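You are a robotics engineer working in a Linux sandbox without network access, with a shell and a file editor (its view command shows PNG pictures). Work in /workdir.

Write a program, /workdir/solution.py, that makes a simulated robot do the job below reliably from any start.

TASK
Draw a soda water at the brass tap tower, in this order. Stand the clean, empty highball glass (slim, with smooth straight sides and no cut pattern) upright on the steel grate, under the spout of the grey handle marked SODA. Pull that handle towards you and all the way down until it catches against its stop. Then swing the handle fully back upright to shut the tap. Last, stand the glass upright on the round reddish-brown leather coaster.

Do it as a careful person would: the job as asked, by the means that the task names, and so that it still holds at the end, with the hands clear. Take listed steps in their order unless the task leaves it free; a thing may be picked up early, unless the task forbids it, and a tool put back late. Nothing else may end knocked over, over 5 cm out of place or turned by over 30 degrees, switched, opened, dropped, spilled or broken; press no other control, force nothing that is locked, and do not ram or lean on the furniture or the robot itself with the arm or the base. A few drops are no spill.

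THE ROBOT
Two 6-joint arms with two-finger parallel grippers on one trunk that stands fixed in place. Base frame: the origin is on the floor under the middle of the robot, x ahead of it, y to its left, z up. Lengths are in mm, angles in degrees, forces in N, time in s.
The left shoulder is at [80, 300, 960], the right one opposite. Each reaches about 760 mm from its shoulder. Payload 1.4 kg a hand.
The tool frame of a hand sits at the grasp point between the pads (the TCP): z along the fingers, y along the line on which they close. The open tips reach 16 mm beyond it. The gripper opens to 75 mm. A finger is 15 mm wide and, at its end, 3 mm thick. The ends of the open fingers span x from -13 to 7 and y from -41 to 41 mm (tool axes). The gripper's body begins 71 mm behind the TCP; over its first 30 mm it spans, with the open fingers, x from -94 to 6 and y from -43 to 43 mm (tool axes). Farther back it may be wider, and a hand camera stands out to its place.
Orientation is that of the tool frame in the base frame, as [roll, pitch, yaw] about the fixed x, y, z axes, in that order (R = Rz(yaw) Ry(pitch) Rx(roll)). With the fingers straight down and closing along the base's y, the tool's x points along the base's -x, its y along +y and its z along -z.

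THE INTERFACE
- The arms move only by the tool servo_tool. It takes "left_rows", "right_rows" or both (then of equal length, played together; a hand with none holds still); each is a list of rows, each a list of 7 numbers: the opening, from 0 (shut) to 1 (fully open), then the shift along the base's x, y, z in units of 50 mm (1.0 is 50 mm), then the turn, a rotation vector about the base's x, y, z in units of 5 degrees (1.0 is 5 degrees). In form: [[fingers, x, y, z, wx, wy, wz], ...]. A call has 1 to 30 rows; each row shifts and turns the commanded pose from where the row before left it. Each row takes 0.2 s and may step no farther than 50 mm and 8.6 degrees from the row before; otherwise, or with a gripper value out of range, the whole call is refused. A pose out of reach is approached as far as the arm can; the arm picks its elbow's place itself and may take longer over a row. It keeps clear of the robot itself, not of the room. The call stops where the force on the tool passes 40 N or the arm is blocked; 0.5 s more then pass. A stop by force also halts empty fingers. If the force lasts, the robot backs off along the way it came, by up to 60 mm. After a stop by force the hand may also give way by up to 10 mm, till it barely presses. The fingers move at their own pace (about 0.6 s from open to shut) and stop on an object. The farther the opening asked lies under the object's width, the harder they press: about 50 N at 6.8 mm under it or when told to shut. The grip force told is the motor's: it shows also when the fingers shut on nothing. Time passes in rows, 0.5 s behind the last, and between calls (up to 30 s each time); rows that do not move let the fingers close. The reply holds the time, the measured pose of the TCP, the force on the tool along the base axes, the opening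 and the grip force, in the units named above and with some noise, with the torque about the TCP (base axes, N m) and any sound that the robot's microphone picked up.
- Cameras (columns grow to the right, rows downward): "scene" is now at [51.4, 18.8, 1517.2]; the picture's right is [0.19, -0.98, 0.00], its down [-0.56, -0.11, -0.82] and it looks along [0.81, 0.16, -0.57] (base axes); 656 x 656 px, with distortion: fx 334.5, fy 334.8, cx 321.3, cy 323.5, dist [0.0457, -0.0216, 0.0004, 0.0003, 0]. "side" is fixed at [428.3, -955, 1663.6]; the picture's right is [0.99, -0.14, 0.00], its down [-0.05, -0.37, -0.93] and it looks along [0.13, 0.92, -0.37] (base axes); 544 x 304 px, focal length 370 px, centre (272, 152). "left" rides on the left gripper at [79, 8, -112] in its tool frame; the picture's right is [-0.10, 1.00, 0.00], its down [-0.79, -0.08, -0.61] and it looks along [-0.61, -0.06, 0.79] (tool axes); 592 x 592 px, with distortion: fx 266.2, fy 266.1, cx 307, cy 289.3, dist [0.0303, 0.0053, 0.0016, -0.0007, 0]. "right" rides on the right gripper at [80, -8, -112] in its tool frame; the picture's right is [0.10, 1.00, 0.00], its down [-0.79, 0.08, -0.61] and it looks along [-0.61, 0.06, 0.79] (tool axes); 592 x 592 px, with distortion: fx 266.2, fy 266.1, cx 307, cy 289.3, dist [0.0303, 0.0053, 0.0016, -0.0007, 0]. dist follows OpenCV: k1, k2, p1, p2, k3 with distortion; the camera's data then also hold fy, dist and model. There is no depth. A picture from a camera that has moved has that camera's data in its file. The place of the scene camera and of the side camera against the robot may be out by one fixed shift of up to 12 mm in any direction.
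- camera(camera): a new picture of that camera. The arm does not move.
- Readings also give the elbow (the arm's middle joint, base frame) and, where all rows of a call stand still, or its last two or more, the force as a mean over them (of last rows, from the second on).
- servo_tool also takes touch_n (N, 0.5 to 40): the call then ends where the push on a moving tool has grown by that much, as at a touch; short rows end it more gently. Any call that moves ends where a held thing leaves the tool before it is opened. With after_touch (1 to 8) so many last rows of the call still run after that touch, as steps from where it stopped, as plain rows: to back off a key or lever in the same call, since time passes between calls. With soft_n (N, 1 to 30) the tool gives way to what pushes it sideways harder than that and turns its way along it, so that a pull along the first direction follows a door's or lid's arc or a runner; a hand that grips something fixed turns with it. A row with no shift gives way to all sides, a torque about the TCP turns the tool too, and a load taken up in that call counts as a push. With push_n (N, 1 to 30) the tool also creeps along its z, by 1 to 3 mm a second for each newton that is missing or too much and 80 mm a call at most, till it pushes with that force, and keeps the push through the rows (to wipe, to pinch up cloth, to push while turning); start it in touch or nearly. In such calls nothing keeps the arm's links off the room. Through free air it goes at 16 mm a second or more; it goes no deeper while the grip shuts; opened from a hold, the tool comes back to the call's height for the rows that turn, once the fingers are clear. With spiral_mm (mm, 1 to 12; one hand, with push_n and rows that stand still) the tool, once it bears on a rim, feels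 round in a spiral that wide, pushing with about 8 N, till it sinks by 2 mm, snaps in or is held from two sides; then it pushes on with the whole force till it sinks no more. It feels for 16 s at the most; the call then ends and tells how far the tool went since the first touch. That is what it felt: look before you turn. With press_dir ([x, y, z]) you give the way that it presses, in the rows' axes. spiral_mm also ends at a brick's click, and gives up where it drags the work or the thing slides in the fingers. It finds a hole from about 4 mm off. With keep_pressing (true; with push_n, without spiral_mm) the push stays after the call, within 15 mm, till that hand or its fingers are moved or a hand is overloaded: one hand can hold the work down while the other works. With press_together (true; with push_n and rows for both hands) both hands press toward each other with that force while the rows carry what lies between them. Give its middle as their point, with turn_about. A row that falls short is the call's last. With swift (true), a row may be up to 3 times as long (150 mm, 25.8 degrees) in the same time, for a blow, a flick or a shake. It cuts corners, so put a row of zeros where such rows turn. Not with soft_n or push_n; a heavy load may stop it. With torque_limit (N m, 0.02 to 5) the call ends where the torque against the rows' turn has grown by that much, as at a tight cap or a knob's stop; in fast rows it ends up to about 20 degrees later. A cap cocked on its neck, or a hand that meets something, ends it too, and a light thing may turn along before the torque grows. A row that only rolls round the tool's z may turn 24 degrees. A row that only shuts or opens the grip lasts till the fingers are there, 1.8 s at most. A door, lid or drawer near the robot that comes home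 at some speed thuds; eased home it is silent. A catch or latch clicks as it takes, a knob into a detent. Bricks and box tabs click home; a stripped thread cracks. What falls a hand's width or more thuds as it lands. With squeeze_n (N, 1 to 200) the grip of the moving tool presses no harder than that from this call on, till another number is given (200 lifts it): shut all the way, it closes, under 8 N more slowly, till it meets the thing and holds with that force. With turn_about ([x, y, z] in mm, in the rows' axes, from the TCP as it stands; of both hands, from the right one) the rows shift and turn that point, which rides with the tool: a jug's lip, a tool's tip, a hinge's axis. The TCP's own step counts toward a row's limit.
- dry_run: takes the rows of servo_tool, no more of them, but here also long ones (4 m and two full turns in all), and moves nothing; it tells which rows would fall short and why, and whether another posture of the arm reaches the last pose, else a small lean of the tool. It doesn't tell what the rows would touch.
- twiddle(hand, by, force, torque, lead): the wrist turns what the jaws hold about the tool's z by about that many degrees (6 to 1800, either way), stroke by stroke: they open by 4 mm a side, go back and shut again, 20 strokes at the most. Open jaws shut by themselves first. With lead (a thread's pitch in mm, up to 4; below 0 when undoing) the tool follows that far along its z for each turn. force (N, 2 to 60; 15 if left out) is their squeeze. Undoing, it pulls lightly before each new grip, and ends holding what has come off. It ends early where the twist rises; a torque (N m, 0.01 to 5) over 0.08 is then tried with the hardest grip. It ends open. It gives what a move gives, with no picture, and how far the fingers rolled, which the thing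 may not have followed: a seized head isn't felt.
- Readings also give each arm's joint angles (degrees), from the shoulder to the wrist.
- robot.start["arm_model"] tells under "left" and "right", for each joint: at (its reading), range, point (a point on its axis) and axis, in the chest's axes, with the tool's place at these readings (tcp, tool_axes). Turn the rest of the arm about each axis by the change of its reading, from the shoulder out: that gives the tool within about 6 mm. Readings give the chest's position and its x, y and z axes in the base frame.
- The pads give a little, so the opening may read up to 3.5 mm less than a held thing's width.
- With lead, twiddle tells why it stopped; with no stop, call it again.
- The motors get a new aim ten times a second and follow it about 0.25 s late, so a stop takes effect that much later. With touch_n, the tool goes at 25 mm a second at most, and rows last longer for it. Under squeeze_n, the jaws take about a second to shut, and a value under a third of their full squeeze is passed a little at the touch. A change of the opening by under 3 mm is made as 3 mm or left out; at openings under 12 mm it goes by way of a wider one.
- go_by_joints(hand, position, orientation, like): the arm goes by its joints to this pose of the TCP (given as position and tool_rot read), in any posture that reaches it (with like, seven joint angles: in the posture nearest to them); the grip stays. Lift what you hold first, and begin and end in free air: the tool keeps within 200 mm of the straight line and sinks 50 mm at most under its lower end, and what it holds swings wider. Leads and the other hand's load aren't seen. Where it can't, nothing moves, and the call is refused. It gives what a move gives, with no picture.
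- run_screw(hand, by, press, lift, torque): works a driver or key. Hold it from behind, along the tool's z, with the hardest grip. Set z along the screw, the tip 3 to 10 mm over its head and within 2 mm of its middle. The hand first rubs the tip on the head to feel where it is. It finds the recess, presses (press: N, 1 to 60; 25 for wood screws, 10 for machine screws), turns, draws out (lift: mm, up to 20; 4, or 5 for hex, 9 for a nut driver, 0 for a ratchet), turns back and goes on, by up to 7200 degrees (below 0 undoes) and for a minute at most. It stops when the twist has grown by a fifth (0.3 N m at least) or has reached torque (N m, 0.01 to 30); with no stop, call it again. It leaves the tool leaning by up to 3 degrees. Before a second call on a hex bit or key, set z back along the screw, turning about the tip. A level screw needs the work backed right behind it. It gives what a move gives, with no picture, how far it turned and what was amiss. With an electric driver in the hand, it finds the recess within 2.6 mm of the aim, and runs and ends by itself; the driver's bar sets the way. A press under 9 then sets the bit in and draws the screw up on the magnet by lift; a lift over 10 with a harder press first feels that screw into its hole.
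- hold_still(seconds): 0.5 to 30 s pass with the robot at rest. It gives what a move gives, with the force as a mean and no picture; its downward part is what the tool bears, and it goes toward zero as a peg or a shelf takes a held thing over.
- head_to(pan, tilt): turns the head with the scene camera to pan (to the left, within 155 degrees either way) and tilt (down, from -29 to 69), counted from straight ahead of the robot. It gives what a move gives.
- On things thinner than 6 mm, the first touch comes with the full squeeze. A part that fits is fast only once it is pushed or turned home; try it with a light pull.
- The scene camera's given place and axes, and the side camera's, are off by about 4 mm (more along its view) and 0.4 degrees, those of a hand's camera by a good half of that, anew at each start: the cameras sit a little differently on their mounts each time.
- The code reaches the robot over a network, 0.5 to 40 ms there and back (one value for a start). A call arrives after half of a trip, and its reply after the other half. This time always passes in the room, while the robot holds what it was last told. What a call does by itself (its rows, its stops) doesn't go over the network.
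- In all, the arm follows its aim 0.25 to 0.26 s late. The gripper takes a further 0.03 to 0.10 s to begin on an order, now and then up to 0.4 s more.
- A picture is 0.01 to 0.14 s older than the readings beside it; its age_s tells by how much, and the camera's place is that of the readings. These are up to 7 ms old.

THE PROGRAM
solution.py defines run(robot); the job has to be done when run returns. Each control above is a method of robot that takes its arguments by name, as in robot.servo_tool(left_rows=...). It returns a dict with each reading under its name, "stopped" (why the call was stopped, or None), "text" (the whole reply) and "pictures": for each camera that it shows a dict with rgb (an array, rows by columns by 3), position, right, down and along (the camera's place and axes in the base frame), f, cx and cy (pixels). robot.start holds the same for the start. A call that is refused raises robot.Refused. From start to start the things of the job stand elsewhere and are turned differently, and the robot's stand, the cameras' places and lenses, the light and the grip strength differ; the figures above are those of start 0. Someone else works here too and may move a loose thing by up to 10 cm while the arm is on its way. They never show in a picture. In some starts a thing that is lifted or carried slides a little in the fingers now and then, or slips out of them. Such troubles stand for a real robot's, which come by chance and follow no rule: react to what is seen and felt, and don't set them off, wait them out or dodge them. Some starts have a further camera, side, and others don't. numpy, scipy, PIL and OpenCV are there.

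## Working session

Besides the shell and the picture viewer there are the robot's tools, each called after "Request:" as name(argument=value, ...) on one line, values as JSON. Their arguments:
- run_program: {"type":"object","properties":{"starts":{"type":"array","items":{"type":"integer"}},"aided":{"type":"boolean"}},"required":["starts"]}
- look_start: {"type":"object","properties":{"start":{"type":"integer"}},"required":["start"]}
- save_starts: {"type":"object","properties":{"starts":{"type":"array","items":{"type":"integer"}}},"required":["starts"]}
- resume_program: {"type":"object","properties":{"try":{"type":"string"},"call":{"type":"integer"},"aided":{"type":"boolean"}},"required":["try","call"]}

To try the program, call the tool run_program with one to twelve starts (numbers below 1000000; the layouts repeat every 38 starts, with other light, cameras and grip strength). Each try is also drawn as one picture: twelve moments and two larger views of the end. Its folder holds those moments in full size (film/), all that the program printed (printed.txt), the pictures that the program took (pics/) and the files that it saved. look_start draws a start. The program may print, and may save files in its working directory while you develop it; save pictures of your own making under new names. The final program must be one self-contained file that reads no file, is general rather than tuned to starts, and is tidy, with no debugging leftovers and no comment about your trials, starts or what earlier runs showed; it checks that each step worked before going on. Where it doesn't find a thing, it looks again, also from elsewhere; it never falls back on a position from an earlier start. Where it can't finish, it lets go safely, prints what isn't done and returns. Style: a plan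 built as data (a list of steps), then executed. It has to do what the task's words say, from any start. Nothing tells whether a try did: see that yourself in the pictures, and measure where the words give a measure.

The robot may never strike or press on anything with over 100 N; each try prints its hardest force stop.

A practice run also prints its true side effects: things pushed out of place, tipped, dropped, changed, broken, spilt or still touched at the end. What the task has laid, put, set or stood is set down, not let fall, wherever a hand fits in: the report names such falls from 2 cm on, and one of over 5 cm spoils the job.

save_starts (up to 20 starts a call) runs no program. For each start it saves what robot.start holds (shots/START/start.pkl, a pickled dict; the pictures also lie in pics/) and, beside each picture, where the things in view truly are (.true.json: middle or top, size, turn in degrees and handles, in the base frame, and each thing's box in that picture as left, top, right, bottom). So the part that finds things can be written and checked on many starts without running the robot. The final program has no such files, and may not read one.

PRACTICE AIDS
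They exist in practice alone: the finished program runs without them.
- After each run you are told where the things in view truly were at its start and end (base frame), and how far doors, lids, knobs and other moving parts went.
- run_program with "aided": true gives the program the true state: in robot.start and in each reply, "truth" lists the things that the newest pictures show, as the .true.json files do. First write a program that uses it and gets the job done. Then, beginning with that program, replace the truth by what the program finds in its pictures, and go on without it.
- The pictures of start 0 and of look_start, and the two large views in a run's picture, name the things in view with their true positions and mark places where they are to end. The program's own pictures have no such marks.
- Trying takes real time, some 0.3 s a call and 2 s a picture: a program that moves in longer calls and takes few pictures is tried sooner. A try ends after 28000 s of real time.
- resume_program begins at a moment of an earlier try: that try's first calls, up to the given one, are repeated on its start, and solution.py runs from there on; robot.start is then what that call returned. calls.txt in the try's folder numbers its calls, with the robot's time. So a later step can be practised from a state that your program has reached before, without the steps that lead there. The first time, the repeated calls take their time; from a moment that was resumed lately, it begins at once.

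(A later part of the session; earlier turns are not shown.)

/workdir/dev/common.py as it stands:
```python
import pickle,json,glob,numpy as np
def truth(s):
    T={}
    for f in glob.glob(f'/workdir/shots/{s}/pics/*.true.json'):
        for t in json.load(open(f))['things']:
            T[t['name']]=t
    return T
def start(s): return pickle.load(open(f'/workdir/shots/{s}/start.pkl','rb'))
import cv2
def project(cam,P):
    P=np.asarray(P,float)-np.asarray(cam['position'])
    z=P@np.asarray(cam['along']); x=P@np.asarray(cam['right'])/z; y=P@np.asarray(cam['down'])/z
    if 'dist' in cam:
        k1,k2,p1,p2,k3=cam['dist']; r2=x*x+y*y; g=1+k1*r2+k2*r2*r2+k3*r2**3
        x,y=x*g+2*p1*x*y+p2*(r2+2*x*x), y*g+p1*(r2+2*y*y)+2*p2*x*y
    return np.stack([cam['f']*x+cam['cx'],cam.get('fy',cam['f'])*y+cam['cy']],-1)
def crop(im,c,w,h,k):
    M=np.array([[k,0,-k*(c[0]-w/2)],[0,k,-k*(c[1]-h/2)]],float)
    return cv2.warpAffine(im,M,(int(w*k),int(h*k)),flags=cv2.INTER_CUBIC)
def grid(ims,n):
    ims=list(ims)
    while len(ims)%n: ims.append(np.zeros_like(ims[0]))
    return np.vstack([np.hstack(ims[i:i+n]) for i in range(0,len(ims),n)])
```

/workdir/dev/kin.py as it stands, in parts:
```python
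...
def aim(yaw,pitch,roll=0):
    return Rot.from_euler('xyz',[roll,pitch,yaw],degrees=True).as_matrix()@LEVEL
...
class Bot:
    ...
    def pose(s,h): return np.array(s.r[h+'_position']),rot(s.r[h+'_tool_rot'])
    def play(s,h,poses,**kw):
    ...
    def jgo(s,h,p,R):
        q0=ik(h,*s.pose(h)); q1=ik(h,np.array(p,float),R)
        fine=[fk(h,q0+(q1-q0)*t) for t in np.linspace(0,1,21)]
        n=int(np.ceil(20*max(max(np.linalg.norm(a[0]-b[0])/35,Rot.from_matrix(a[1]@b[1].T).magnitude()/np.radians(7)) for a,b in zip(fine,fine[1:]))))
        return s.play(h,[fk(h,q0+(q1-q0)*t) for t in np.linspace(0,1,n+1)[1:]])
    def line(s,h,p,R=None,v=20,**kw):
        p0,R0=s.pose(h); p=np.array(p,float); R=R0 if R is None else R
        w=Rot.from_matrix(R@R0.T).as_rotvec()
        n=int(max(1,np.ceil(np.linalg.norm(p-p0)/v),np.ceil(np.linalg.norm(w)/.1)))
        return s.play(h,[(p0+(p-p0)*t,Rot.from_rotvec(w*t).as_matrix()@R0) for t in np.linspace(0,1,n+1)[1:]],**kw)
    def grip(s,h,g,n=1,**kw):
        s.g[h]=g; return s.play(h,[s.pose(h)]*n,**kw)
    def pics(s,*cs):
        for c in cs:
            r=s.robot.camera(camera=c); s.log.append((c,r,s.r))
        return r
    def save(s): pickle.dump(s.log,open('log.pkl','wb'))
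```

Request:
run_program(starts=[1], aided=true)

```text
start 1: the program ran to its end; ended at 17 s after 31 calls; force stops 0; side effects: none; picture: runs/004_start1/film.png
truly, at the start (base frame, mm): highball glass middle [523.0, -56.0, 1023.0], turned 114.0 degrees; soda tap stand top [560.0, 170.0, 962.0], turned -90.0 degrees; soda tap middle [630.0, 170.0, 1324.0], turned to 0.0 degrees (shut 0.0, open 40.0); coaster middle [696.0, -107.0, 952.0], turned 117.0 degrees; glass washer power switch middle [395.0, -500.0, 854.0], turned to 36.0 degrees (shut 0.0, open 36.0); napkin bundle middle [568.0, -587.0, 1040.0], turned 70.0 degrees; soda bottle middle [220.0, 620.0, 900.0], turned 90.0 degrees; water glass middle [600.0, -599.0, 1003.0], turned 90.0 degrees; rinser star middle [510.0, 630.0, 975.0], slid to -0.0 (shut 0.0, open 8.0); whisky bottle middle [540.0, -754.0, 1077.0], turned 78.0 degrees; tonic tap middle [630.0, 300.0, 1324.0], turned to 0.0 degrees (shut 0.0, open 40.0); glass washer wash key middle [404.0, -830.0, 855.0], slid to -0.0 (shut 0.0, open 3.0)
truly, at the end (base frame, mm): highball glass middle [523.0, -56.0, 1023.0], turned 114.0 degrees; soda tap stand top [560.0, 170.0, 962.0], turned -90.0 degrees; soda tap middle [630.0, 170.0, 1324.0], turned to 0.0 degrees (shut 0.0, open 40.0); coaster middle [696.0, -107.0, 952.0], turned 117.0 degrees; tonic tap middle [630.0, 300.0, 1324.0], turned to 0.0 degrees (shut 0.0, open 40.0); pale ale tap middle [630.0, 430.0, 1324.0], turned to 0.0 degrees (shut 0.0, open 40.0); used shot glass middle [684.0, -344.0, 980.0], turned 127.0 degrees; rinser star middle [510.0, 630.0, 975.0], slid to -0.0 (shut 0.0, open 8.0); used rocks glass middle [696.0, -411.0,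 994.0], turned 114.0 degrees; used cut glass middle [774.0, -370.0, 1038.0], turned 171.0 degrees; soda bottle middle [220.0, 620.0, 900.0], turned 90.0 degrees
truly, parts that move: soda tap turns from 0 (shut) to 40 (open) degrees: 0 at the start, 0 to 0 on the way, 0 at the end; glass washer power switch turns from 0 (shut) to 36 (open) degrees: 36 at the start, 36 to 36 on the way, 36 at the end; rinser star slides from 0 (shut) to 8 (open) mm: -0 at the start, -0 to -0 on the way, -0 at the end; tonic tap turns from 0 (shut) to 40 (open) degrees: 0 at the start, 0 to 0 on the way, 0 at the end; glass washer wash key slides from 0 (shut) to 3 (open) mm: -0 at the start, -0 to -0 on the way, -0 at the end; pale ale tap turns from 0 (shut) to 40 (open) degrees: 0 at the start, 0 to 0 on the way, 0 at the end
4.1 right cmd [ 420. -200. 1120.] err [ 0.4 -0.4 -2.3] [-0.4  0.3 -0. ] F [1.2, -1.9, 1.9] T [-0.07, 0.11, 0.07] w 75.1 0.0 q [ 13. -20. 112.  24.  84.  -3.] None {}
5.5 right cmd [ 434.5 -102.6 1045. ] err [1.9 1.  6.6] [ 0.5 -0.5  0.1] F [2.9, 0.9, 3.1] T [-0.08, 0.14, 0.05] w 75.1 0.2 q [ 28. -12. 126.  -5.  90.   0.] None {}
6.2 right cmd [ 434.5 -102.6 1045. ] err [-0.1  0.4  0.2] [ 0.2 -0.   0.2] F [1.6, 0.1, 1.6] T [-0.02, 0.06, -0.02] w 75.1 0.1 q [ 28. -12. 127.  -5.  90.   0.] None {}
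7.3 right cmd [ 474.3  -81.6 1045. ] err [-5.7 -2.  -7.8] [-0.3  1.   0.2] F [-5.9, -3.7, -1.7] T [-0.02, 0.05, 0.09] w 75.1 0.1 q [ 28.  -2. 120.  -6.  90.   0.] None {}
10.2 left cmd [ 380.  280. 1200.] err [-0.9  0.7 -1.2] [-0.1  0.6 -0.1] F [2.2, -0.4, 4.8] T [-0.04, 0.11, 0.03] w 75.1 0.0 q [  6. -28. 100.  38.  96.   2.] None {}
12.2 left cmd [ 450.  200. 1340.] err [0.7 0.4 1.4] [ 0.1 -0.6 -0.1] F [-0.6, 0.2, 0.2] T [-0.01, 0.07, 0.03] w 75.1 0.0 q [ 23.   2.  49.  49. 113.   4.] None {}
13.6 left cmd [ 560.  170. 1340.] err [-2.8 -0.2  0.5] [0.  0.7 0.2] F [-7.5, 1.5, -9.5] T [-0.04, 0.03, 0.03] w 75.1 0.1 q [ 22.  18.  41.  31. 112.   0.] None {}
15.6 left cmd [ 420.  300. 1250.] err [ 5.8 -0.3 -0.2] [ 0.3 -0.5 -0.1] F [2.0, -1.8, 4.0] T [0.06, 0.05, 0.08] w 75.1 0.1 q [  0. -22.  96.  26.  90.  -0.] None {}
17.4 left cmd [ 450.  300. 1070.] err [-2.4 -1.1  3. ] [-0.2 -0.3  0.2] F [1.0, -0.8, 1.0] T [0.02, -0.02, 0.0] w 75.1 0.0 q [-10. -18. 125.   6.  62. -11.] None {}
```

```bash
cd /workdir/dev; python3 -c "
from common import *
L=pickle.load(open('../runs/004_start1/log.pkl','rb'))
o=[];o2=[]
for t,r,m in L:
    if t in('left','right'):
        cam=r['pictures'][t]; im=cam['rgb'][...,::-1].copy()
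        a=np.linspace(0,6.283,40)
        for c,rad in (([523,-56,950],30),([523,-56,1095],32),([696,-107,954],47),([630,170,1400],12),([630,170,1242],5),([560,170,962],30)):
            P=np.array(c)+rad*np.c_[np.cos(a),np.sin(a),0*a]
            if ((P-cam['position'])@cam['along']).min()>20:
              for p in project(cam,P): cv2.circle(im,tuple(int(x) for x in p),1,(0,255,0),-1)
        o.append(im[::-1,::-1])
    if t=='side':
        cam=r['pictures'][t]; o2.append(crop(cam['rgb'][...,::-1].copy(),(230,190),296,228,2))
cv2.imwrite('m.png',grid(o[:6],3))
cv2.imwrite('m2.png',grid(o2[1:],3))
print([x for x in L if x[0]=='right'][0][1]['truth'][:2])
"
```

```text
[{'name': 'highball glass', 'centre': [523.0, -56.0, 1023.0], 'size': [66.0, 63.0, 145.0], 'yaw': 114.0, 'tilt': 0, 'foot_top_z': [950.0, 1095.0]}, {'name': 'soda tap stand', 'top': [560.0, 170.0, 962.0], 'size': [100.0, 110.0], 'yaw': -90.0}]
```

View /workdir/dev/m.png

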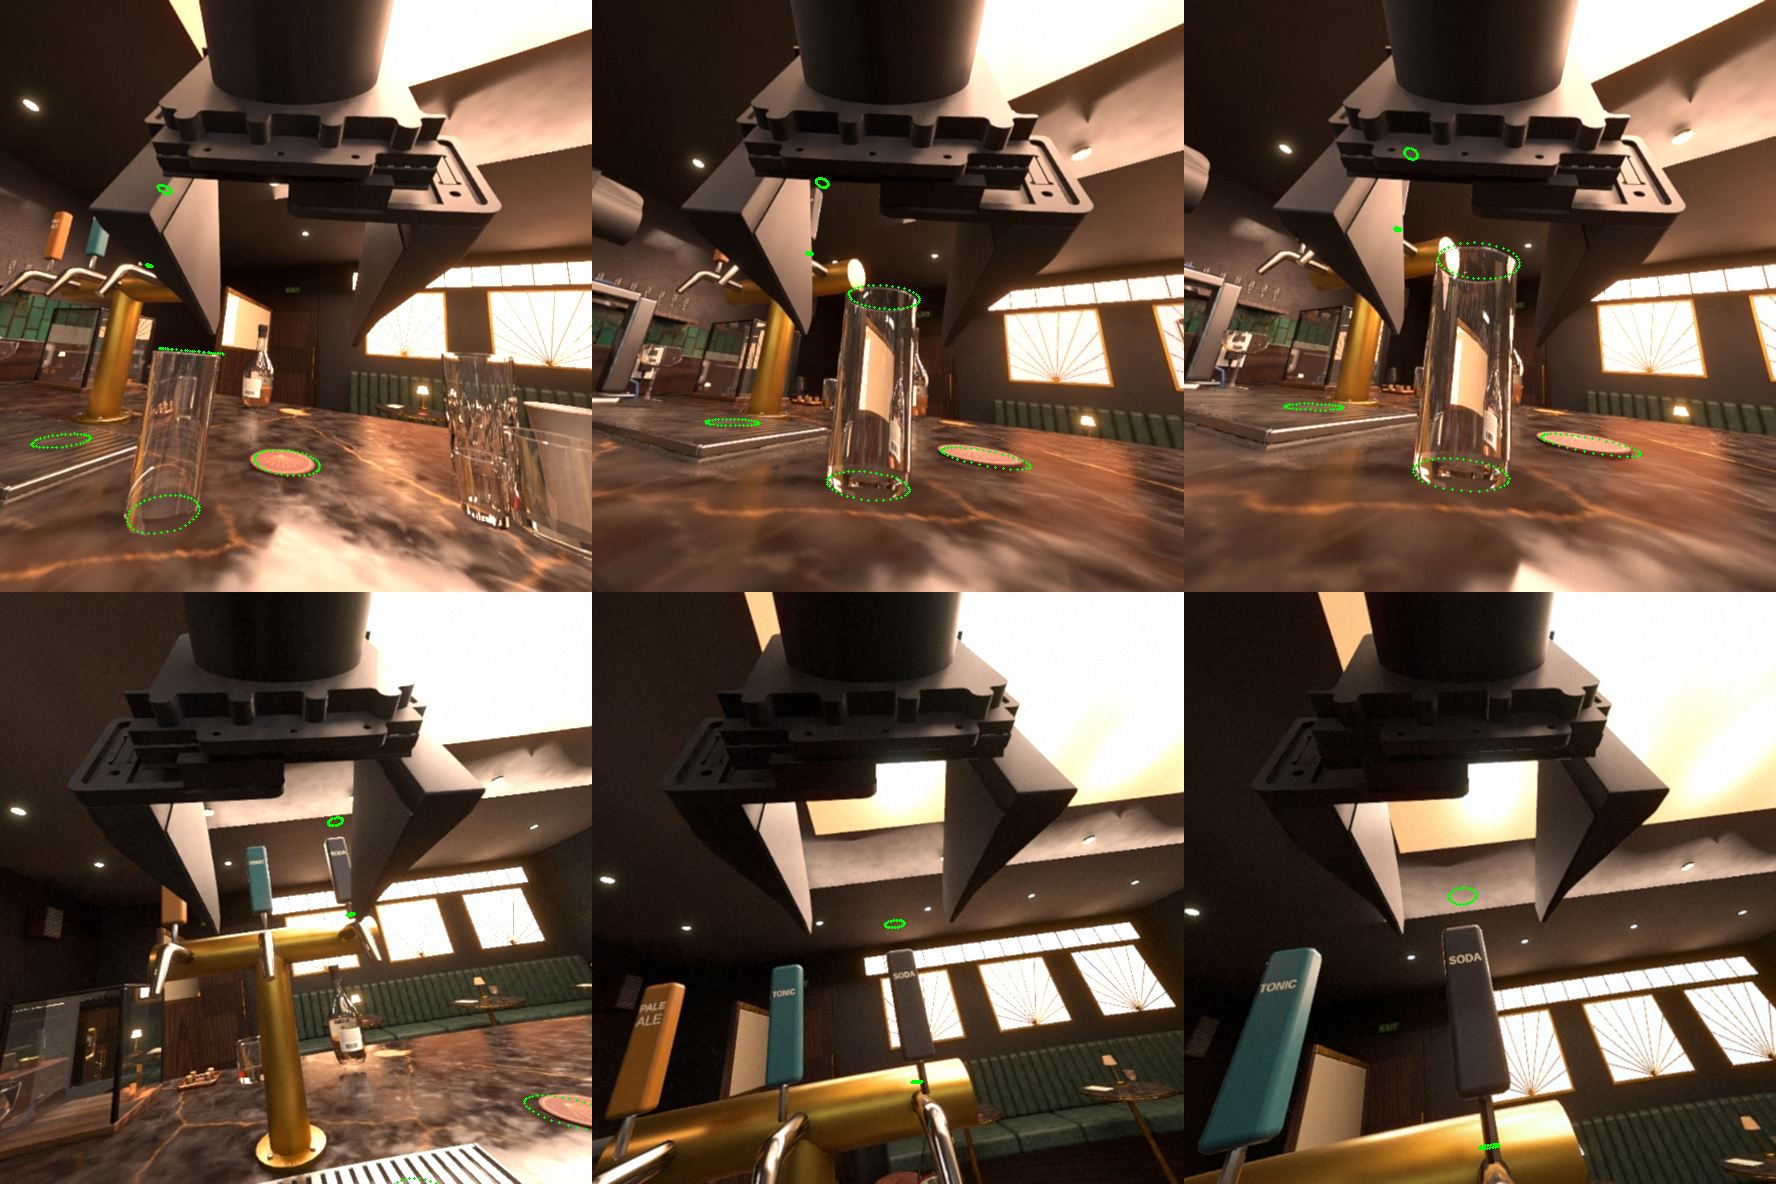

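View /workdir/dev/m2.png

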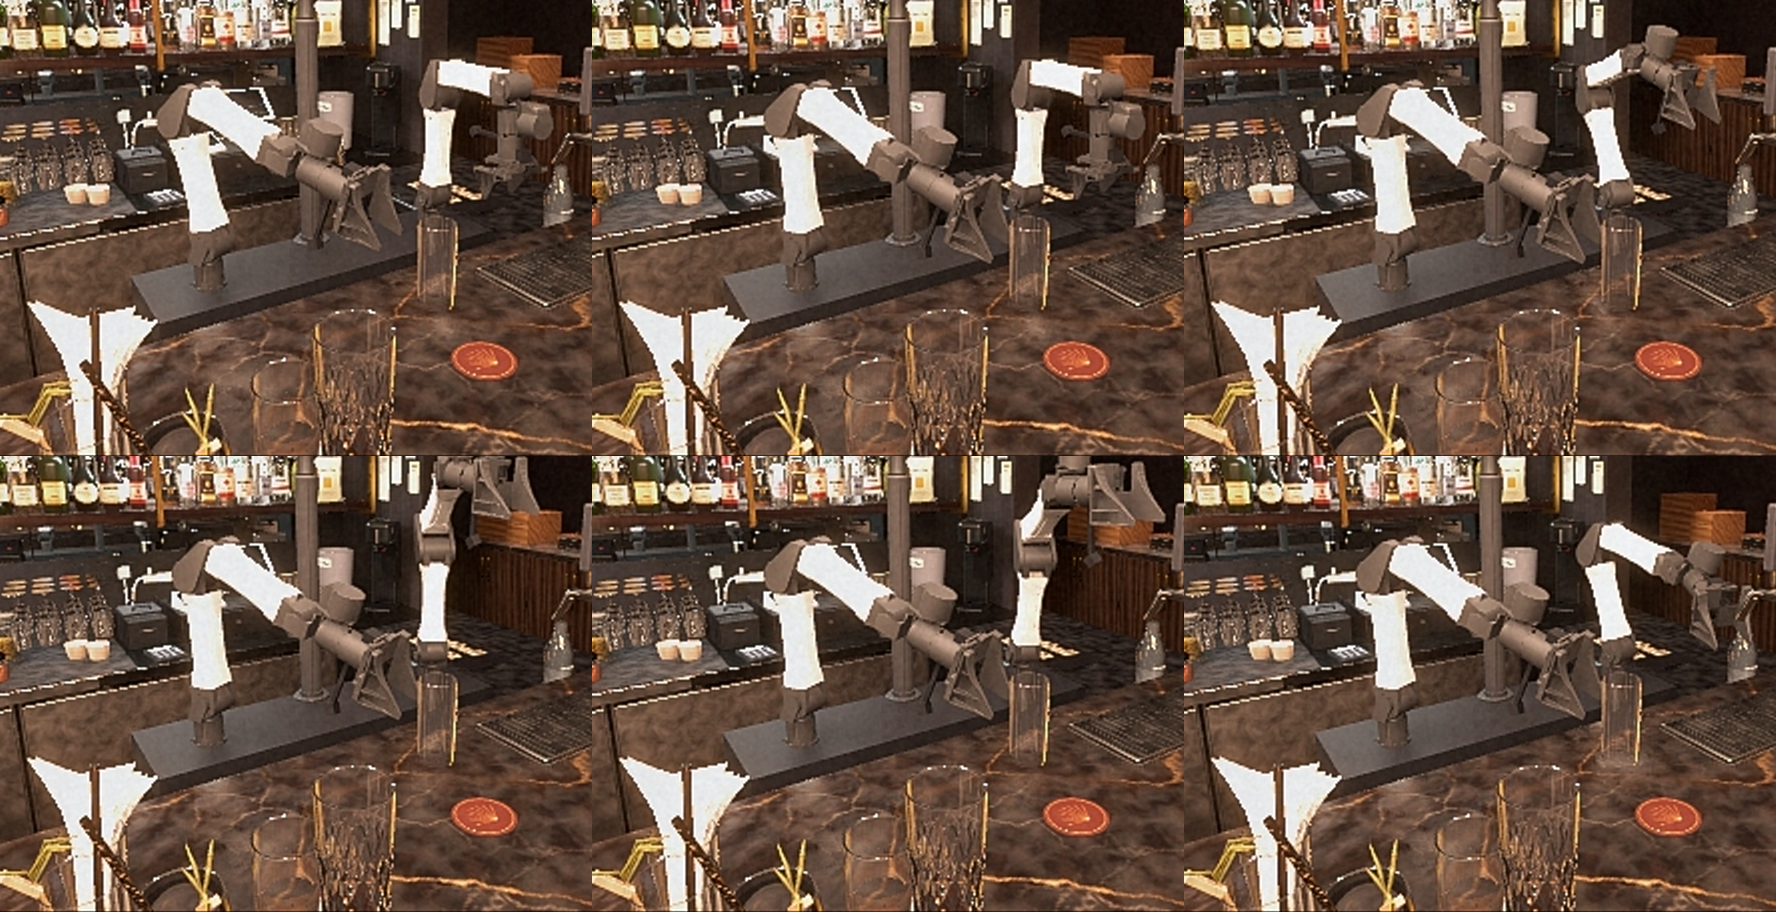

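```bash
cd /workdir; cat dev/kin.py > solution.py; cat >> solution.py <<'E'
def run(robot):
    b=Bot(robot)
    def T(*c):
        r=b.pics(*c,'scene')
        for t in r['truth']:
            if t['name']=='highball glass': print('   glass',t['centre'],t['tilt'],t['yaw'],t['foot_top_z'])
            if t['name']=='soda tap': print('   tap',t['now'])
    def say(r): print('   >',[l for l in r['text'].split('\n') if not l.startswith(('left','right','chest','head','time'))])
    b.r=robot.head_to(pan=5,tilt=42)
    Z=np.array([0,0,1.])
    y=np.degrees(np.arctan2(244,463)); u=np.array([np.cos(np.radians(y)),np.sin(np.radians(y)),0]); g=np.array([523,-56,1045])
    b.jgo('right',[420,-200,1120],aim(20,25))
    b.jgo('right',g-80*u,aim(y,20))
    b.line('right',g-50*u,aim(y,20)); b.line('right',g-50*u,aim(y,20)); T('right')
    b.line('right',g+8*u,aim(y,20),v=10); T('right')
    b.grip('right',0,2,squeeze_n=30); T('right','side')
    b.line('right',g+8*u+35*Z,aim(y,20),v=10); T('right')
    y=43; u=np.array([np.cos(np.radians(y)),np.sin(np.radians(y)),0]); g=np.array([560,170,1057])
    b.line('right',g+8*u+23*Z,aim(y,20)); T('right','side')
    for i in range(8):
        say(b.play('right',[(b.pose('right')[0]-4*Z,b.pose('right')[1])])); 
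        if i>3: T()
    b.grip('right',1,2); T('right')
    b.line('right',g-80*u,aim(y,20),v=10); T('right')
    b.line('right',g-200*u+40*Z,aim(y-15,20)); 
    b.jgo('left',[380,280,1200],aim(0,20))
    b.jgo('left',[550,170,1365],aim(0,-18)); T('left')
    b.line('left',[630,170,1365],aim(0,-18),v=10);b.line('left',[630,170,1365],aim(0,-18),v=10); T('left','right')
    b.grip('left',0,2,squeeze_n=25); T('left','right')
    R=b.pose('left')[1]; P=lambda a: np.array([630-123*np.sin(np.radians(a)),170,1242+123*np.cos(np.radians(a))])
    a0=0
    for a in (10,20,30,40,45,50,55):
        say(b.line('left',b.pose('left')[0]+P(a)-P(a0),v=8)); T(); a0=a
    T('left','right','side')
    for a in (40,30,20,10,0,-5,-10):
        say(b.line('left',b.pose('left')[0]+P(a)-P(a0),v=8)); T(); a0=a
    b.grip('left',1,2); T('left','right')
    b.line('left',[520,170,1365],v=15); T('left','right')
    b.save()
E
```

```text
(no output)
```

Request:
run_program(starts=[1], aided=true)

```text
start 1: the program ran to its end; ended at 58 s after 93 calls; force stops 0; side effects: none; picture: runs/005_start1/film.png
truly, at the start (base frame, mm): highball glass middle [523.0, -56.0, 1023.0], turned 114.0 degrees; soda tap stand top [560.0, 170.0, 962.0], turned -90.0 degrees; soda tap middle [630.0, 170.0, 1324.0], turned to 0.0 degrees (shut 0.0, open 40.0); coaster middle [696.0, -107.0, 952.0], turned 117.0 degrees; glass washer power switch middle [395.0, -500.0, 854.0], turned to 36.0 degrees (shut 0.0, open 36.0); napkin bundle middle [568.0, -587.0, 1040.0], turned 70.0 degrees; soda bottle middle [220.0, 620.0, 900.0], turned 90.0 degrees; water glass middle [600.0, -599.0, 1003.0], turned 90.0 degrees; rinser star middle [510.0, 630.0, 975.0], slid to -0.0 (shut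 0.0, open 8.0); whisky bottle middle [540.0, -754.0, 1077.0], turned 78.0 degrees; tonic tap middle [630.0, 300.0, 1324.0], turned to 0.0 degrees (shut 0.0, open 40.0); glass washer wash key middle [404.0, -830.0, 855.0], slid to -0.0 (shut 0.0, open 3.0)
truly, at the end (base frame, mm): highball glass middle [563.0, 167.0, 1035.0], turned 126.0 degrees; soda tap stand top [560.0, 170.0, 962.0], turned -90.0 degrees; soda tap middle [630.0, 170.0, 1324.0], turned to -0.0 degrees (shut 0.0, open 40.0); coaster middle [696.0, -107.0, 952.0], turned 117.0 degrees; tonic tap middle [630.0, 300.0, 1324.0], turned to 0.0 degrees (shut 0.0, open 40.0); pale ale tap middle [630.0, 430.0, 1324.0], turned to 0.0 degrees (shut 0.0, open 40.0)
truly, parts that move: soda tap turns from 0 (shut) to 40 (open) degrees: 0 at the start, 0 to 40 on the way, -0 at the end; glass washer power switch turns from 0 (shut) to 36 (open) degrees: 36 at the start, 36 to 36 on the way, 36 at the end; rinser star slides from 0 (shut) to 8 (open) mm: -0 at the start, -0 to -0 on the way, -0 at the end; tonic tap turns from 0 (shut) to 40 (open) degrees: 0 at the start, 0 to 0 on the way, 0 at the end; glass washer wash key slides from 0 (shut) to 3 (open) mm: -0 at the start, -0 to -0 on the way, -0 at the end; pale ale tap turns from 0 (shut) to 40 (open) degrees: 0 at the start, 0 to 0 on the way, 0 at the end
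cmd [ 537.7  171.  1324.4] err [ 4.6 -0.2  7.7] [-0.  -2.4 -0.3] F [20.6, -2.8, 9.7] T [0.1, 0.02, -0.2] w 32.1 21.9 q [ 22.   1.  91. -26. 110.  -8.] None {}
   > []
   glass [563.0, 167.0, 1035.0] 0 126.0 [962.0, 1107.0]
   tap 40.0
   glass [563.0, 167.0, 1035.0] 0 126.0 [962.0, 1107.0]
   tap 40.0
48.1 left cmd [ 564.   170.8 1355.8] err [-14.9  -0.3 -18.9] [0.6 4.9 0.3] F [-5.5, 4.2, -0.9] T [-0.1, 0.09, -0.48] w 31.9 20.9 q [ 22.   3.  83. -15. 110.  -6.] None {}
   > []
   glass [563.0, 167.0, 1035.0] 0 126.0 [962.0, 1107.0]
   tap 36.8
49.3 left cmd [ 566.7  170.5 1349.2] err [-0.2  1.2 -0.9] [0.7 0.3 0.5] F [-9.5, 3.8, -1.5] T [-0.02, 0.04, -0.38] w 32.1 22.0 q [ 21.   7.  75. -11. 110.  -7.] None {}
   > []
   glass [563.0, 167.0, 1035.0] 0 126.0 [962.0, 1107.0]
   tap 28.0
50.4 left cmd [ 585.9  171.7 1357.4] err [-0.1  0.3  0.3] [0.4 0.1 0.2] F [-10.3, 3.8, -1.4] T [0.05, 0.08, -0.34] w 32.1 22.4 q [ 20.  13.  66.  -7. 109.  -7.] None {}
   > []
   glass [563.0, 167.0, 1035.0] 0 126.0 [962.0, 1107.0]
   tap 18.8
51.5 left cmd [ 606.5  172.  1363.2] err [-0.9  0.1  0.7] [ 0.4  0.  -0.1] F [-7.7, 3.8, 0.6] T [0.05, 0.05, -0.33] w 32.1 22.2 q [ 19.  18.  57.  -4. 108.  -7.] None {}
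   > []
   glass [563.0, 167.0, 1035.0] 0 126.0 [962.0, 1107.0]
   tap 9.9
52.7 left cmd [ 627.   172.1 1365.8] err [-0.4  0.3  1. ] [ 0.  -0.2 -0.1] F [-9.9, 2.6, -1.4] T [0.04, 0.06, -0.29] w 32.1 22.7 q [ 18.  25.  47.  -0. 107.  -6.] None {}
   > []
   glass [563.0, 167.0, 1035.0] 0 126.0 [962.0, 1107.0]
   tap 1.0
53.6 left cmd [ 637.3  172.4 1366.3] err [-7.3  1.1  0.7] [-0.7  1.8  0.4] F [-17.2, 3.2, -2.2] T [-0.1, -0.16, -0.36] w 32.1 22.1 q [ 18.  28.  40.   5. 107.  -5.] None {}
   > []
   glass [563.0, 167.0, 1035.0] 0 126.0 [962.0, 1107.0]
   tap -0.0
54.5 left cmd [ 640.6  173.5 1365.6] err [-9.2  0.1  1.6] [0.  1.8 0.4] F [-22.6, 4.1, -9.1] T [-0.18, -0.13, -0.32] w 32.1 22.8 q [ 18.  31.  33.  11. 108.  -5.] None {}
   > []
   glass [563.0, 167.0, 1035.0] 0 126.0 [962.0, 1107.0]
   tap -0.0
55.7 left cmd [ 631.4  173.6 1367.2] err [20.3 -3.5 -7.7] [-0.4 -2.6 -0.6] F [-2.3, 0.0, -0.2] T [-0.05, 0.17, 0.04] w 75.1 0.0 q [ 17.  34.  33.   5. 107.  -5.] None {}
   glass [563.0, 167.0, 1035.0] 0 126.0 [962.0, 1107.0]
   tap -0.0
58.0 left cmd [ 520.  170. 1365.] err [ 5.7 -0.1 -1.7] [ 0.5 -0.2 -0.5] F [4.0, -1.6, 4.6] T [-0.01, 0.05, -0.05] w 75.1 0.1 q [ 24.   1.  78.  -7. 112.  -7.] None {}
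   glass [563.0, 167.0, 1035.0] 0 126.0 [962.0, 1107.0]
   tap -0.0
```

```bash
cd /workdir; grep -v -e '> \[\]' runs/005_start1/printed.txt | awk '!s[$0]++' | head -52 | cut -c1-230; cat > dev/show.py <<'E'
import sys,glob,cv2,numpy as np
from common import grid
d=glob.glob(f'/workdir/runs/{sys.argv[1]}*')[0]; n=int(sys.argv[2]); sz=int(sys.argv[3]); o=[]
for k in sys.argv[4:]:
    for f in sorted(glob.glob(f'{d}/pics/{int(k):03d}_*.png') if k.isdigit() else glob.glob(f'{d}/pics/*_{k}.png')):
        im=cv2.imread(f)
        if 'left' in f or 'right' in f: im=im[::-1,::-1]
        im=cv2.resize(im,(sz,sz),interpolation=cv2.INTER_AREA); cv2.putText(im,f.split('/')[-1][:-4],(3,15),0,.5,(0,255,0)); o.append(im)
cv2.imwrite('/workdir/dev/m.png',grid(o,n))
E
ls runs/005_start1/pics/*.png | sed 's/.*\///' | tr '\n' ' '
```

```text
4.1 right cmd [ 420. -200. 1120.] err [ 0.8 -0.1 -2.6] [-0.4  0.5  0.1] F [4.2, -0.9, 4.3] T [-0.08, 0.08, 0.05] w 75.1 0.0 q [ 13. -20. 111.  24.  84.  -3.] None {}
5.4 right cmd [ 452.2  -93.3 1045. ] err [1.3 0.5 7.8] [ 0.5 -0.7  0.1] F [0.8, 0.0, 3.1] T [-0.01, 0.11, 0.04] w 75.1 0.1 q [ 28.  -8. 122.  -6.  90.   0.] None {}
6.3 right cmd [ 478.8  -79.3 1045. ] err [-4.8 -2.3 -8.6] [-0.3  0.5 -0.2] F [-3.0, -2.7, -1.4] T [-0.05, 0.06, 0.05] w 75.1 0.0 q [ 28.  -1. 119.  -7.  90.   0.] None {}
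7.0 right cmd [ 478.8  -79.3 1045. ] err [1.3 0.7 2.5] [ 0.2 -0.5 -0.2] F [-5.6, -3.7, -2.0] T [0.03, -0.06, -0.04] w 75.1 0.1 q [ 28.  -1. 117.  -7.  90.   0.] None {}
   glass [523.0, -56.0, 1023.0] 0 114.0 [950.0, 1095.0]
   tap 0.0
8.8 right cmd [ 530.1  -52.3 1045. ] err [-0.2  1.4  3.5] [ 0.3 -0.3  0.2] F [-4.8, -2.5, -1.7] T [0.02, -0.06, -0.05] w 75.1 0.0 q [ 28.  12. 103.  -5.  90.   0.] None {}
10.3 right cmd [ 529.9  -50.9 1048.5] err [ 0.8 -1.2  0. ] [-0.4 -0.2 -0.2] F [-3.2, -1.2, 0.4] T [-0.1, 0.03, -0.05] w 63.7 27.7 q [ 28.  12. 103.  -5.  90.  -0.] None {}
   glass [522.0, -54.0, 1023.0] 0 114.0 [950.0, 1095.0]
11.7 right cmd [ 530.1  -52.3 1080. ] err [ -6.7  -2.4 -24.8] [-2.2  3.9  0.2] F [0.0, -0.2, -3.2] T [0.04, -0.16, 0.04] w 63.7 27.1 q [28. 12. 98.  5. 90. -0.] None {}
   glass [513.0, -58.0, 1029.0] 5 114.0 [954.0, 1104.0]
14.7 right cmd [ 565.9  175.5 1080. ] err [  1.1 -14.5   2. ] [ 0.6  0.4 -1. ] F [-1.9, -1.8, -2.2] T [0.05, -0.04, -0.04] w 62.1 27.6 q [42. 60. 18. 32. 90.  1.] None {}
   glass [557.0, 157.0, 1052.0] 2 120.0 [978.0, 1126.0]
15.7 right cmd [ 567.  161. 1078.] err [  1.7   1.9 -11.5] [-0.5  0.5  0. ] F [9.1, 7.5, 0.8] T [-0.06, 0.1, -0.04] w 62.1 27.2 q [42. 58. 25. 28. 90.  1.] None {}
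16.4 right cmd [ 568.7  162.9 1062.5] err [0.1 0.1 3.9] [ 0.4 -0.4 -0. ] F [10.1, 8.2, 2.8] T [-0.09, 0.11, -0.02] w 62.1 27.7 q [42. 56. 29. 25. 90.  1.] None {}
17.1 right cmd [ 568.8  163.  1062.4] err [0.4 0.  4.1] [ 0.4 -0.5  0. ] F [8.8, 7.8, 3.1] T [-0.1, 0.16, -0.02] w 62.1 27.4 q [42. 55. 32. 23. 90.  1.] None {}
17.8 right cmd [ 569.2  163.  1062.5] err [0.4 0.  3.9] [ 0.4 -0.5 -0. ] F [7.7, 6.7, 2.9] T [-0.13, 0.12, -0.02] w 62.1 27.4 q [42. 54. 34. 21. 90.  1.] None {}
18.5 right cmd [ 569.6  163.  1062.4] err [0.6 0.8 3.6] [ 0.3 -0.4  0. ] F [6.2, 4.8, 1.4] T [-0.01, 0.05, -0.05] w 62.1 27.4 q [42. 53. 36. 20. 90.  1.] None {}
   glass [560.0, 160.0, 1036.0] 3 120.0 [961.0, 1110.0]
19.2 right cmd [ 570.2  163.8 1062. ] err [0.2 0.7 3.9] [ 0.3 -0.4  0.1] F [6.1, 6.0, 2.3] T [-0.07, 0.09, -0.04] w 62.1 27.5 q [42. 53. 37. 18. 90.  1.] None {}
   glass [560.0, 160.0, 1036.0] 3 120.0 [961.0, 1111.0]
20.0 right cmd [ 570.4  164.5 1061.9] err [ 0.3 -0.3  4.6] [ 0.5 -0.6 -0. ] F [7.6, 7.4, 3.2] T [-0.17, 0.21, -0.02] w 62.1 27.1 q [42. 52. 39. 16. 90.  1.] None {}
   glass [560.0, 161.0, 1036.0] 3 120.0 [961.0, 1111.0]
20.8 right cmd [ 570.7  164.2 1062.5] err [-0.7  0.2  3.4] [ 0.3 -0.3 -0.1] F [0.8, 1.5, 1.4] T [-0.15, 0.17, -0.01] w 62.1 26.7 q [42. 51. 41. 14. 90.  1.] None {}
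   glass [560.0, 160.0, 1036.0] 4 120.0 [961.0, 1112.0]
22.4 right cmd [ 570.   164.4 1065.9] err [ 0.5 -0.5 -0.1] [-0.1  0.1 -0.1] F [0.5, 1.2, -0.9] T [-0.02, 0.0, 0.05] w 75.1 0.1 q [42. 51. 41. 14. 90.  1.] None {}
   glass [563.0, 167.0, 1035.0] 0 126.0 [962.0, 1107.0]
24.7 right cmd [ 501.5  115.4 1057. ] err [ 1.2  2.4 -4.1] [0.  0.4 0.2] F [6.7, 6.8, 2.3] T [-0.02, 0.11, -0.01] w 75.1 0.0 q [43. 29. 78.  3. 90.  0.] None {}
26.7 right cmd [ 413.7   33.6 1097. ] err [0.9 1.4 5.8] [-0.1 -1.   0.2] F [4.9, 5.2, 2.5] T [0.03, 0.01, 0.03] w 75.1 0.0 q [ 50.   2. 101.   7. 110.   7.] None {}
29.5 left cmd [ 380.  280. 1200.] err [-0.5  0.7 -0.6] [-0.1  0.6 -0.1] F [2.4, 1.6, 4.5] T [0.05, 0.16, -0.05] w 75.1 0.1 q [  6. -28. 100.  38.  96.   2.] None {}
31.8 left cmd [ 550.  170. 1365.] err [-1.   0.4 -2. ] [-0.1  0.1 -0. ] F [-6.4, 3.4, -5.2] T [-0.03, -0.01, -0.05] w 75.1 0.0 q [ 22.   5.  74.  -8. 111.  -7.] None {}
34.1 left cmd [ 630.  170. 1365.] err [-2.1  0.3  5. ] [-0.1 -0.9  0.4] F [-8.8, 1.9, -7.5] T [0.05, -0.06, 0.03] w 75.1 0.1 q [ 18.  26.  46.  -1. 108.  -6.] None {}
35.0 left cmd [ 630.  170. 1365.] err [-0.2 -0.2  1.5] [ 0.  -0.3 -0.2] F [-9.9, 2.3, -8.7] T [-0.02, -0.1, 0.07] w 75.1 0.2 q [ 18.  26.  46.  -1. 107.  -6.] None {}
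38.5 left cmd [ 629.8  169.8 1366.5] err [ 0.5  2.7 -0.5] [-0.1  0.3  0.5] F [-6.6, 2.5, 0.0] T [-0.09, -0.07, -0.13] w 32.4 21.6 q [ 18.  26.  45.  -0. 107.  -6.] None {}
   tap -0.0
40.3 left cmd [ 608.9  172.5 1364.1] err [ 7.  -0.9  1. ] [-1.1 -1.5 -0.9] F [6.2, -0.4, 4.1] T [-0.12, -0.26, -0.22] w 32.1 21.6 q [ 18.  20.  55.  -6. 107.  -5.] None {}
   tap 5.9
41.4 left cmd [ 595.2  171.6 1359.6] err [ 1.  -0.1  2. ] [-0.3 -0.1 -0.2] F [8.7, -0.6, 6.4] T [-0.18, -0.09, -0.4] w 32.1 22.0 q [ 19.  15.  64.  -9. 108.  -5.] None {}
   tap 14.4
42.6 left cmd [ 576.8  171.5 1352.5] err [-0.6 -0.4  1.5] [-0.3 -0.1  0.2] F [6.9, 0.7, 4.9] T [-0.17, -0.14, -0.33] w 32.1 21.2 q [ 20.  10.  72. -13. 109.  -5.] None {}
   tap 23.7
43.7 left cmd [ 558.6  171.1 1341.7] err [-2.2 -0.4  0.7] [ 0.1 -0.1 -0.2] F [7.0, 0.4, 4.5] T [-0.17, -0.21, -0.36] w 32.1 21.4 q [ 21.   4.  81. -17. 110.  -6.] None {}
   tap 33.5
44.6 left cmd [ 548.5  170.7 1335.2] err [-0.1  0.2  0.8] [ 0.1 -0.1  0. ] F [5.3, 0.1, 4.6] T [-0.18, -0.23, -0.37] w 32.1 21.2 q [ 22.   2.  85. -19. 110.  -6.] None {}
   tap 37.9
45.6 left cmd [ 541.2  170.9 1328.1] err [3.  0.1 4.8] [ 0.4 -0.8  0.2] F [11.1, -1.1, 6.8] T [-0.06, 0.04, -0.31] w 31.9 21.3 q [ 22.   1.  88. -21. 110.  -7.] None {}
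   tap 40.0
46.5 left cmd [ 537.7  171.  1324.4] err [ 4.6 -0.2  7.7] [-0.  -2.4 -0.3] F [20.6, -2.8, 9.7] T [0.1, 0.02, -0.2] w 32.1 21.9 q [ 22.   1.  91. -26. 110.  -8.] None {}
48.1 left cmd [ 564.   170.8 1355.8] err [-14.9  -0.3 -18.9] [0.6 4.9 0.3] F [-5.5, 4.2, -0.9] T [-0.1, 0.09, -0.48] w 31.9 20.9 q [ 22.   3.  83. -15. 110.  -6.] None {}
   tap 36.8
49.3 left cmd [ 566.7  170.5 1349.2] err [-0.2  1.2 -0.9] [0.7 0.3 0.5] F [-9.5, 3.8, -1.5] T [-0.02, 0.04, -0.38] w 32.1 22.0 q [ 21.   7.  75. -11. 110.  -7.] None {}
   tap 28.0
000_left.png 000_right.png 000_scene.png 000_side.png 007_right.png 008_scene.png 010_right.png 011_scene.png 013_right.png 014_side.png 015_scene.png 017_right.png 018_scene.png 020_right.png 021_side.png 022_scene.png 028_scene.png 030_scene.png 032_scene.png 034_scene.png 036_right.png 037_scene.png 039_right.png 040_scene.png 045_left.png 046_scene.png 049_left.png 050_right.png 051_scene.png 053_left.png 054_right.png 055_scene.png 057_scene.png 059_scene.png 061_scene.png 063_scene.png 065_scene.png 067_scene.png 069_scene.png 070_left.png 071_right.png 072_side.png 073_scene.png 075_scene.png 077_scene.png 079_scene.png 081_scene.png 083_scene.png 085_scene.png 087_scene.png 089_left.png 090_right.png 091_scene.png 093_left.png 094_right.png 095_scene.png 
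```

```bash
cd /workdir/dev; python3 show.py 005 4 490 10 13 15 20 22 36 39 49 70 71 73 95
```

```text
(no output)
```

View /workdir/dev/m.png

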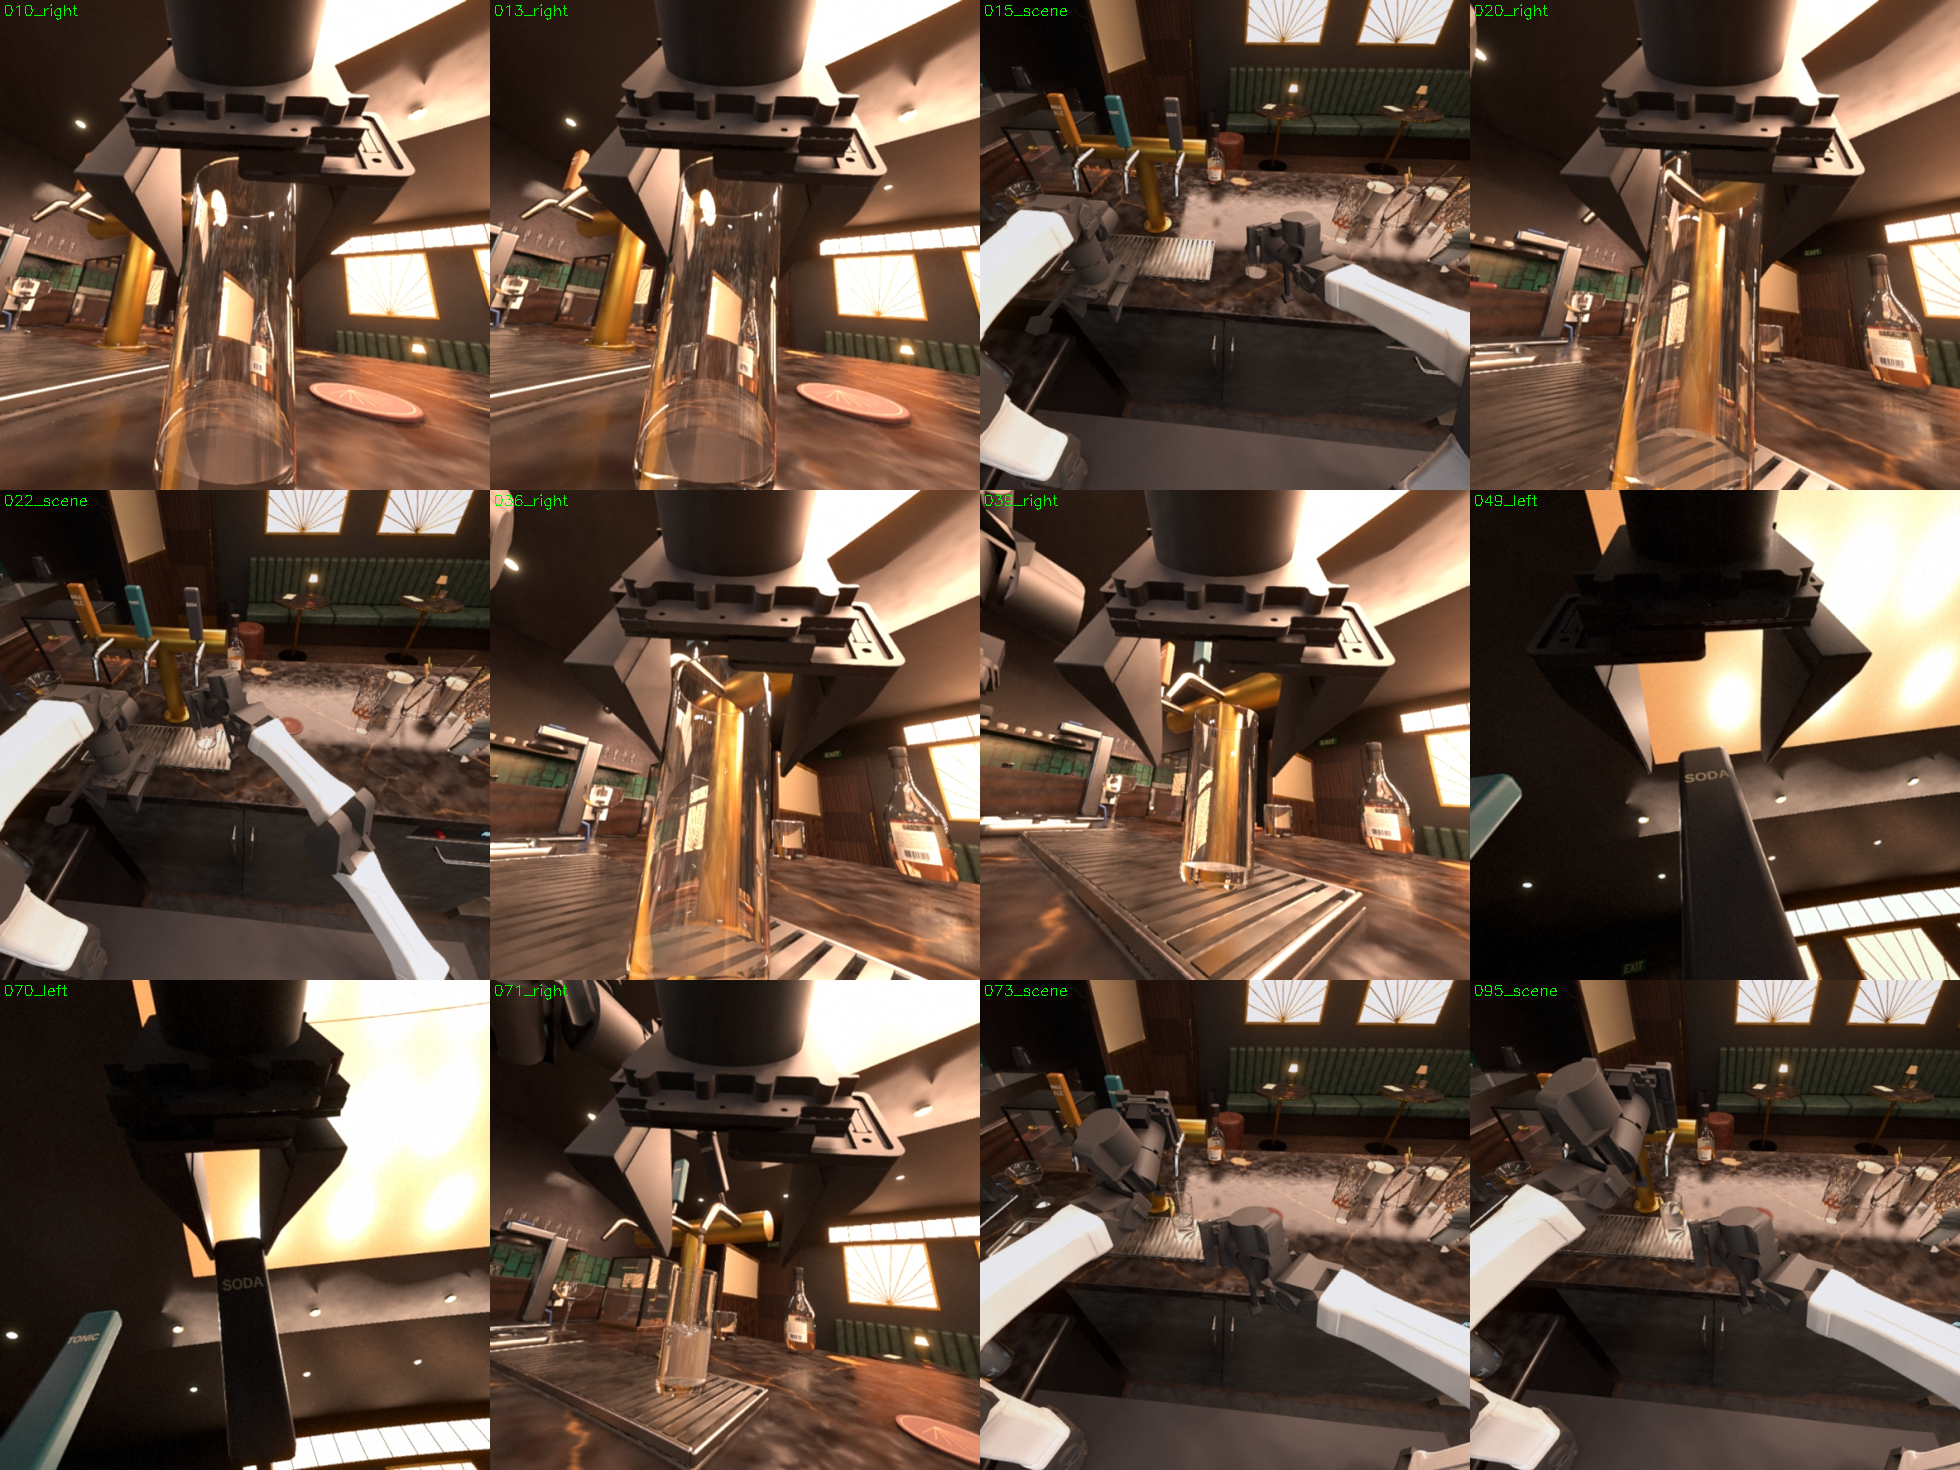

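```bash
cd /workdir/dev; python3 -c "
from common import *
o=[crop(cv2.imread(f'../runs/005_start1/pics/{k:03d}_right.png')[::-1,::-1].copy(),(240,385),150,270,3) for k in (54,71,90,94)]
cv2.imwrite('m.png',grid(o,4))"; grep -n camera ../runs/005_start1/calls.txt | tail -20 | tr '\n' ';'
```

```text
63:63 44.6 s camera;65:65 45.6 s camera;67:67 46.5 s camera;68:68 46.5 s camera;69:69 46.5 s camera;70:70 46.6 s camera;71:71 46.6 s camera;73:73 48.1 s camera;75:75 49.3 s camera;77:77 50.4 s camera;79:79 51.5 s camera;81:81 52.7 s camera;83:83 53.6 s camera;85:85 54.5 s camera;87:87 55.7 s camera;88:88 55.7 s camera;89:89 55.7 s camera;91:91 58.1 s camera;92:92 58.1 s camera;93:93 58.1 s camera;
```

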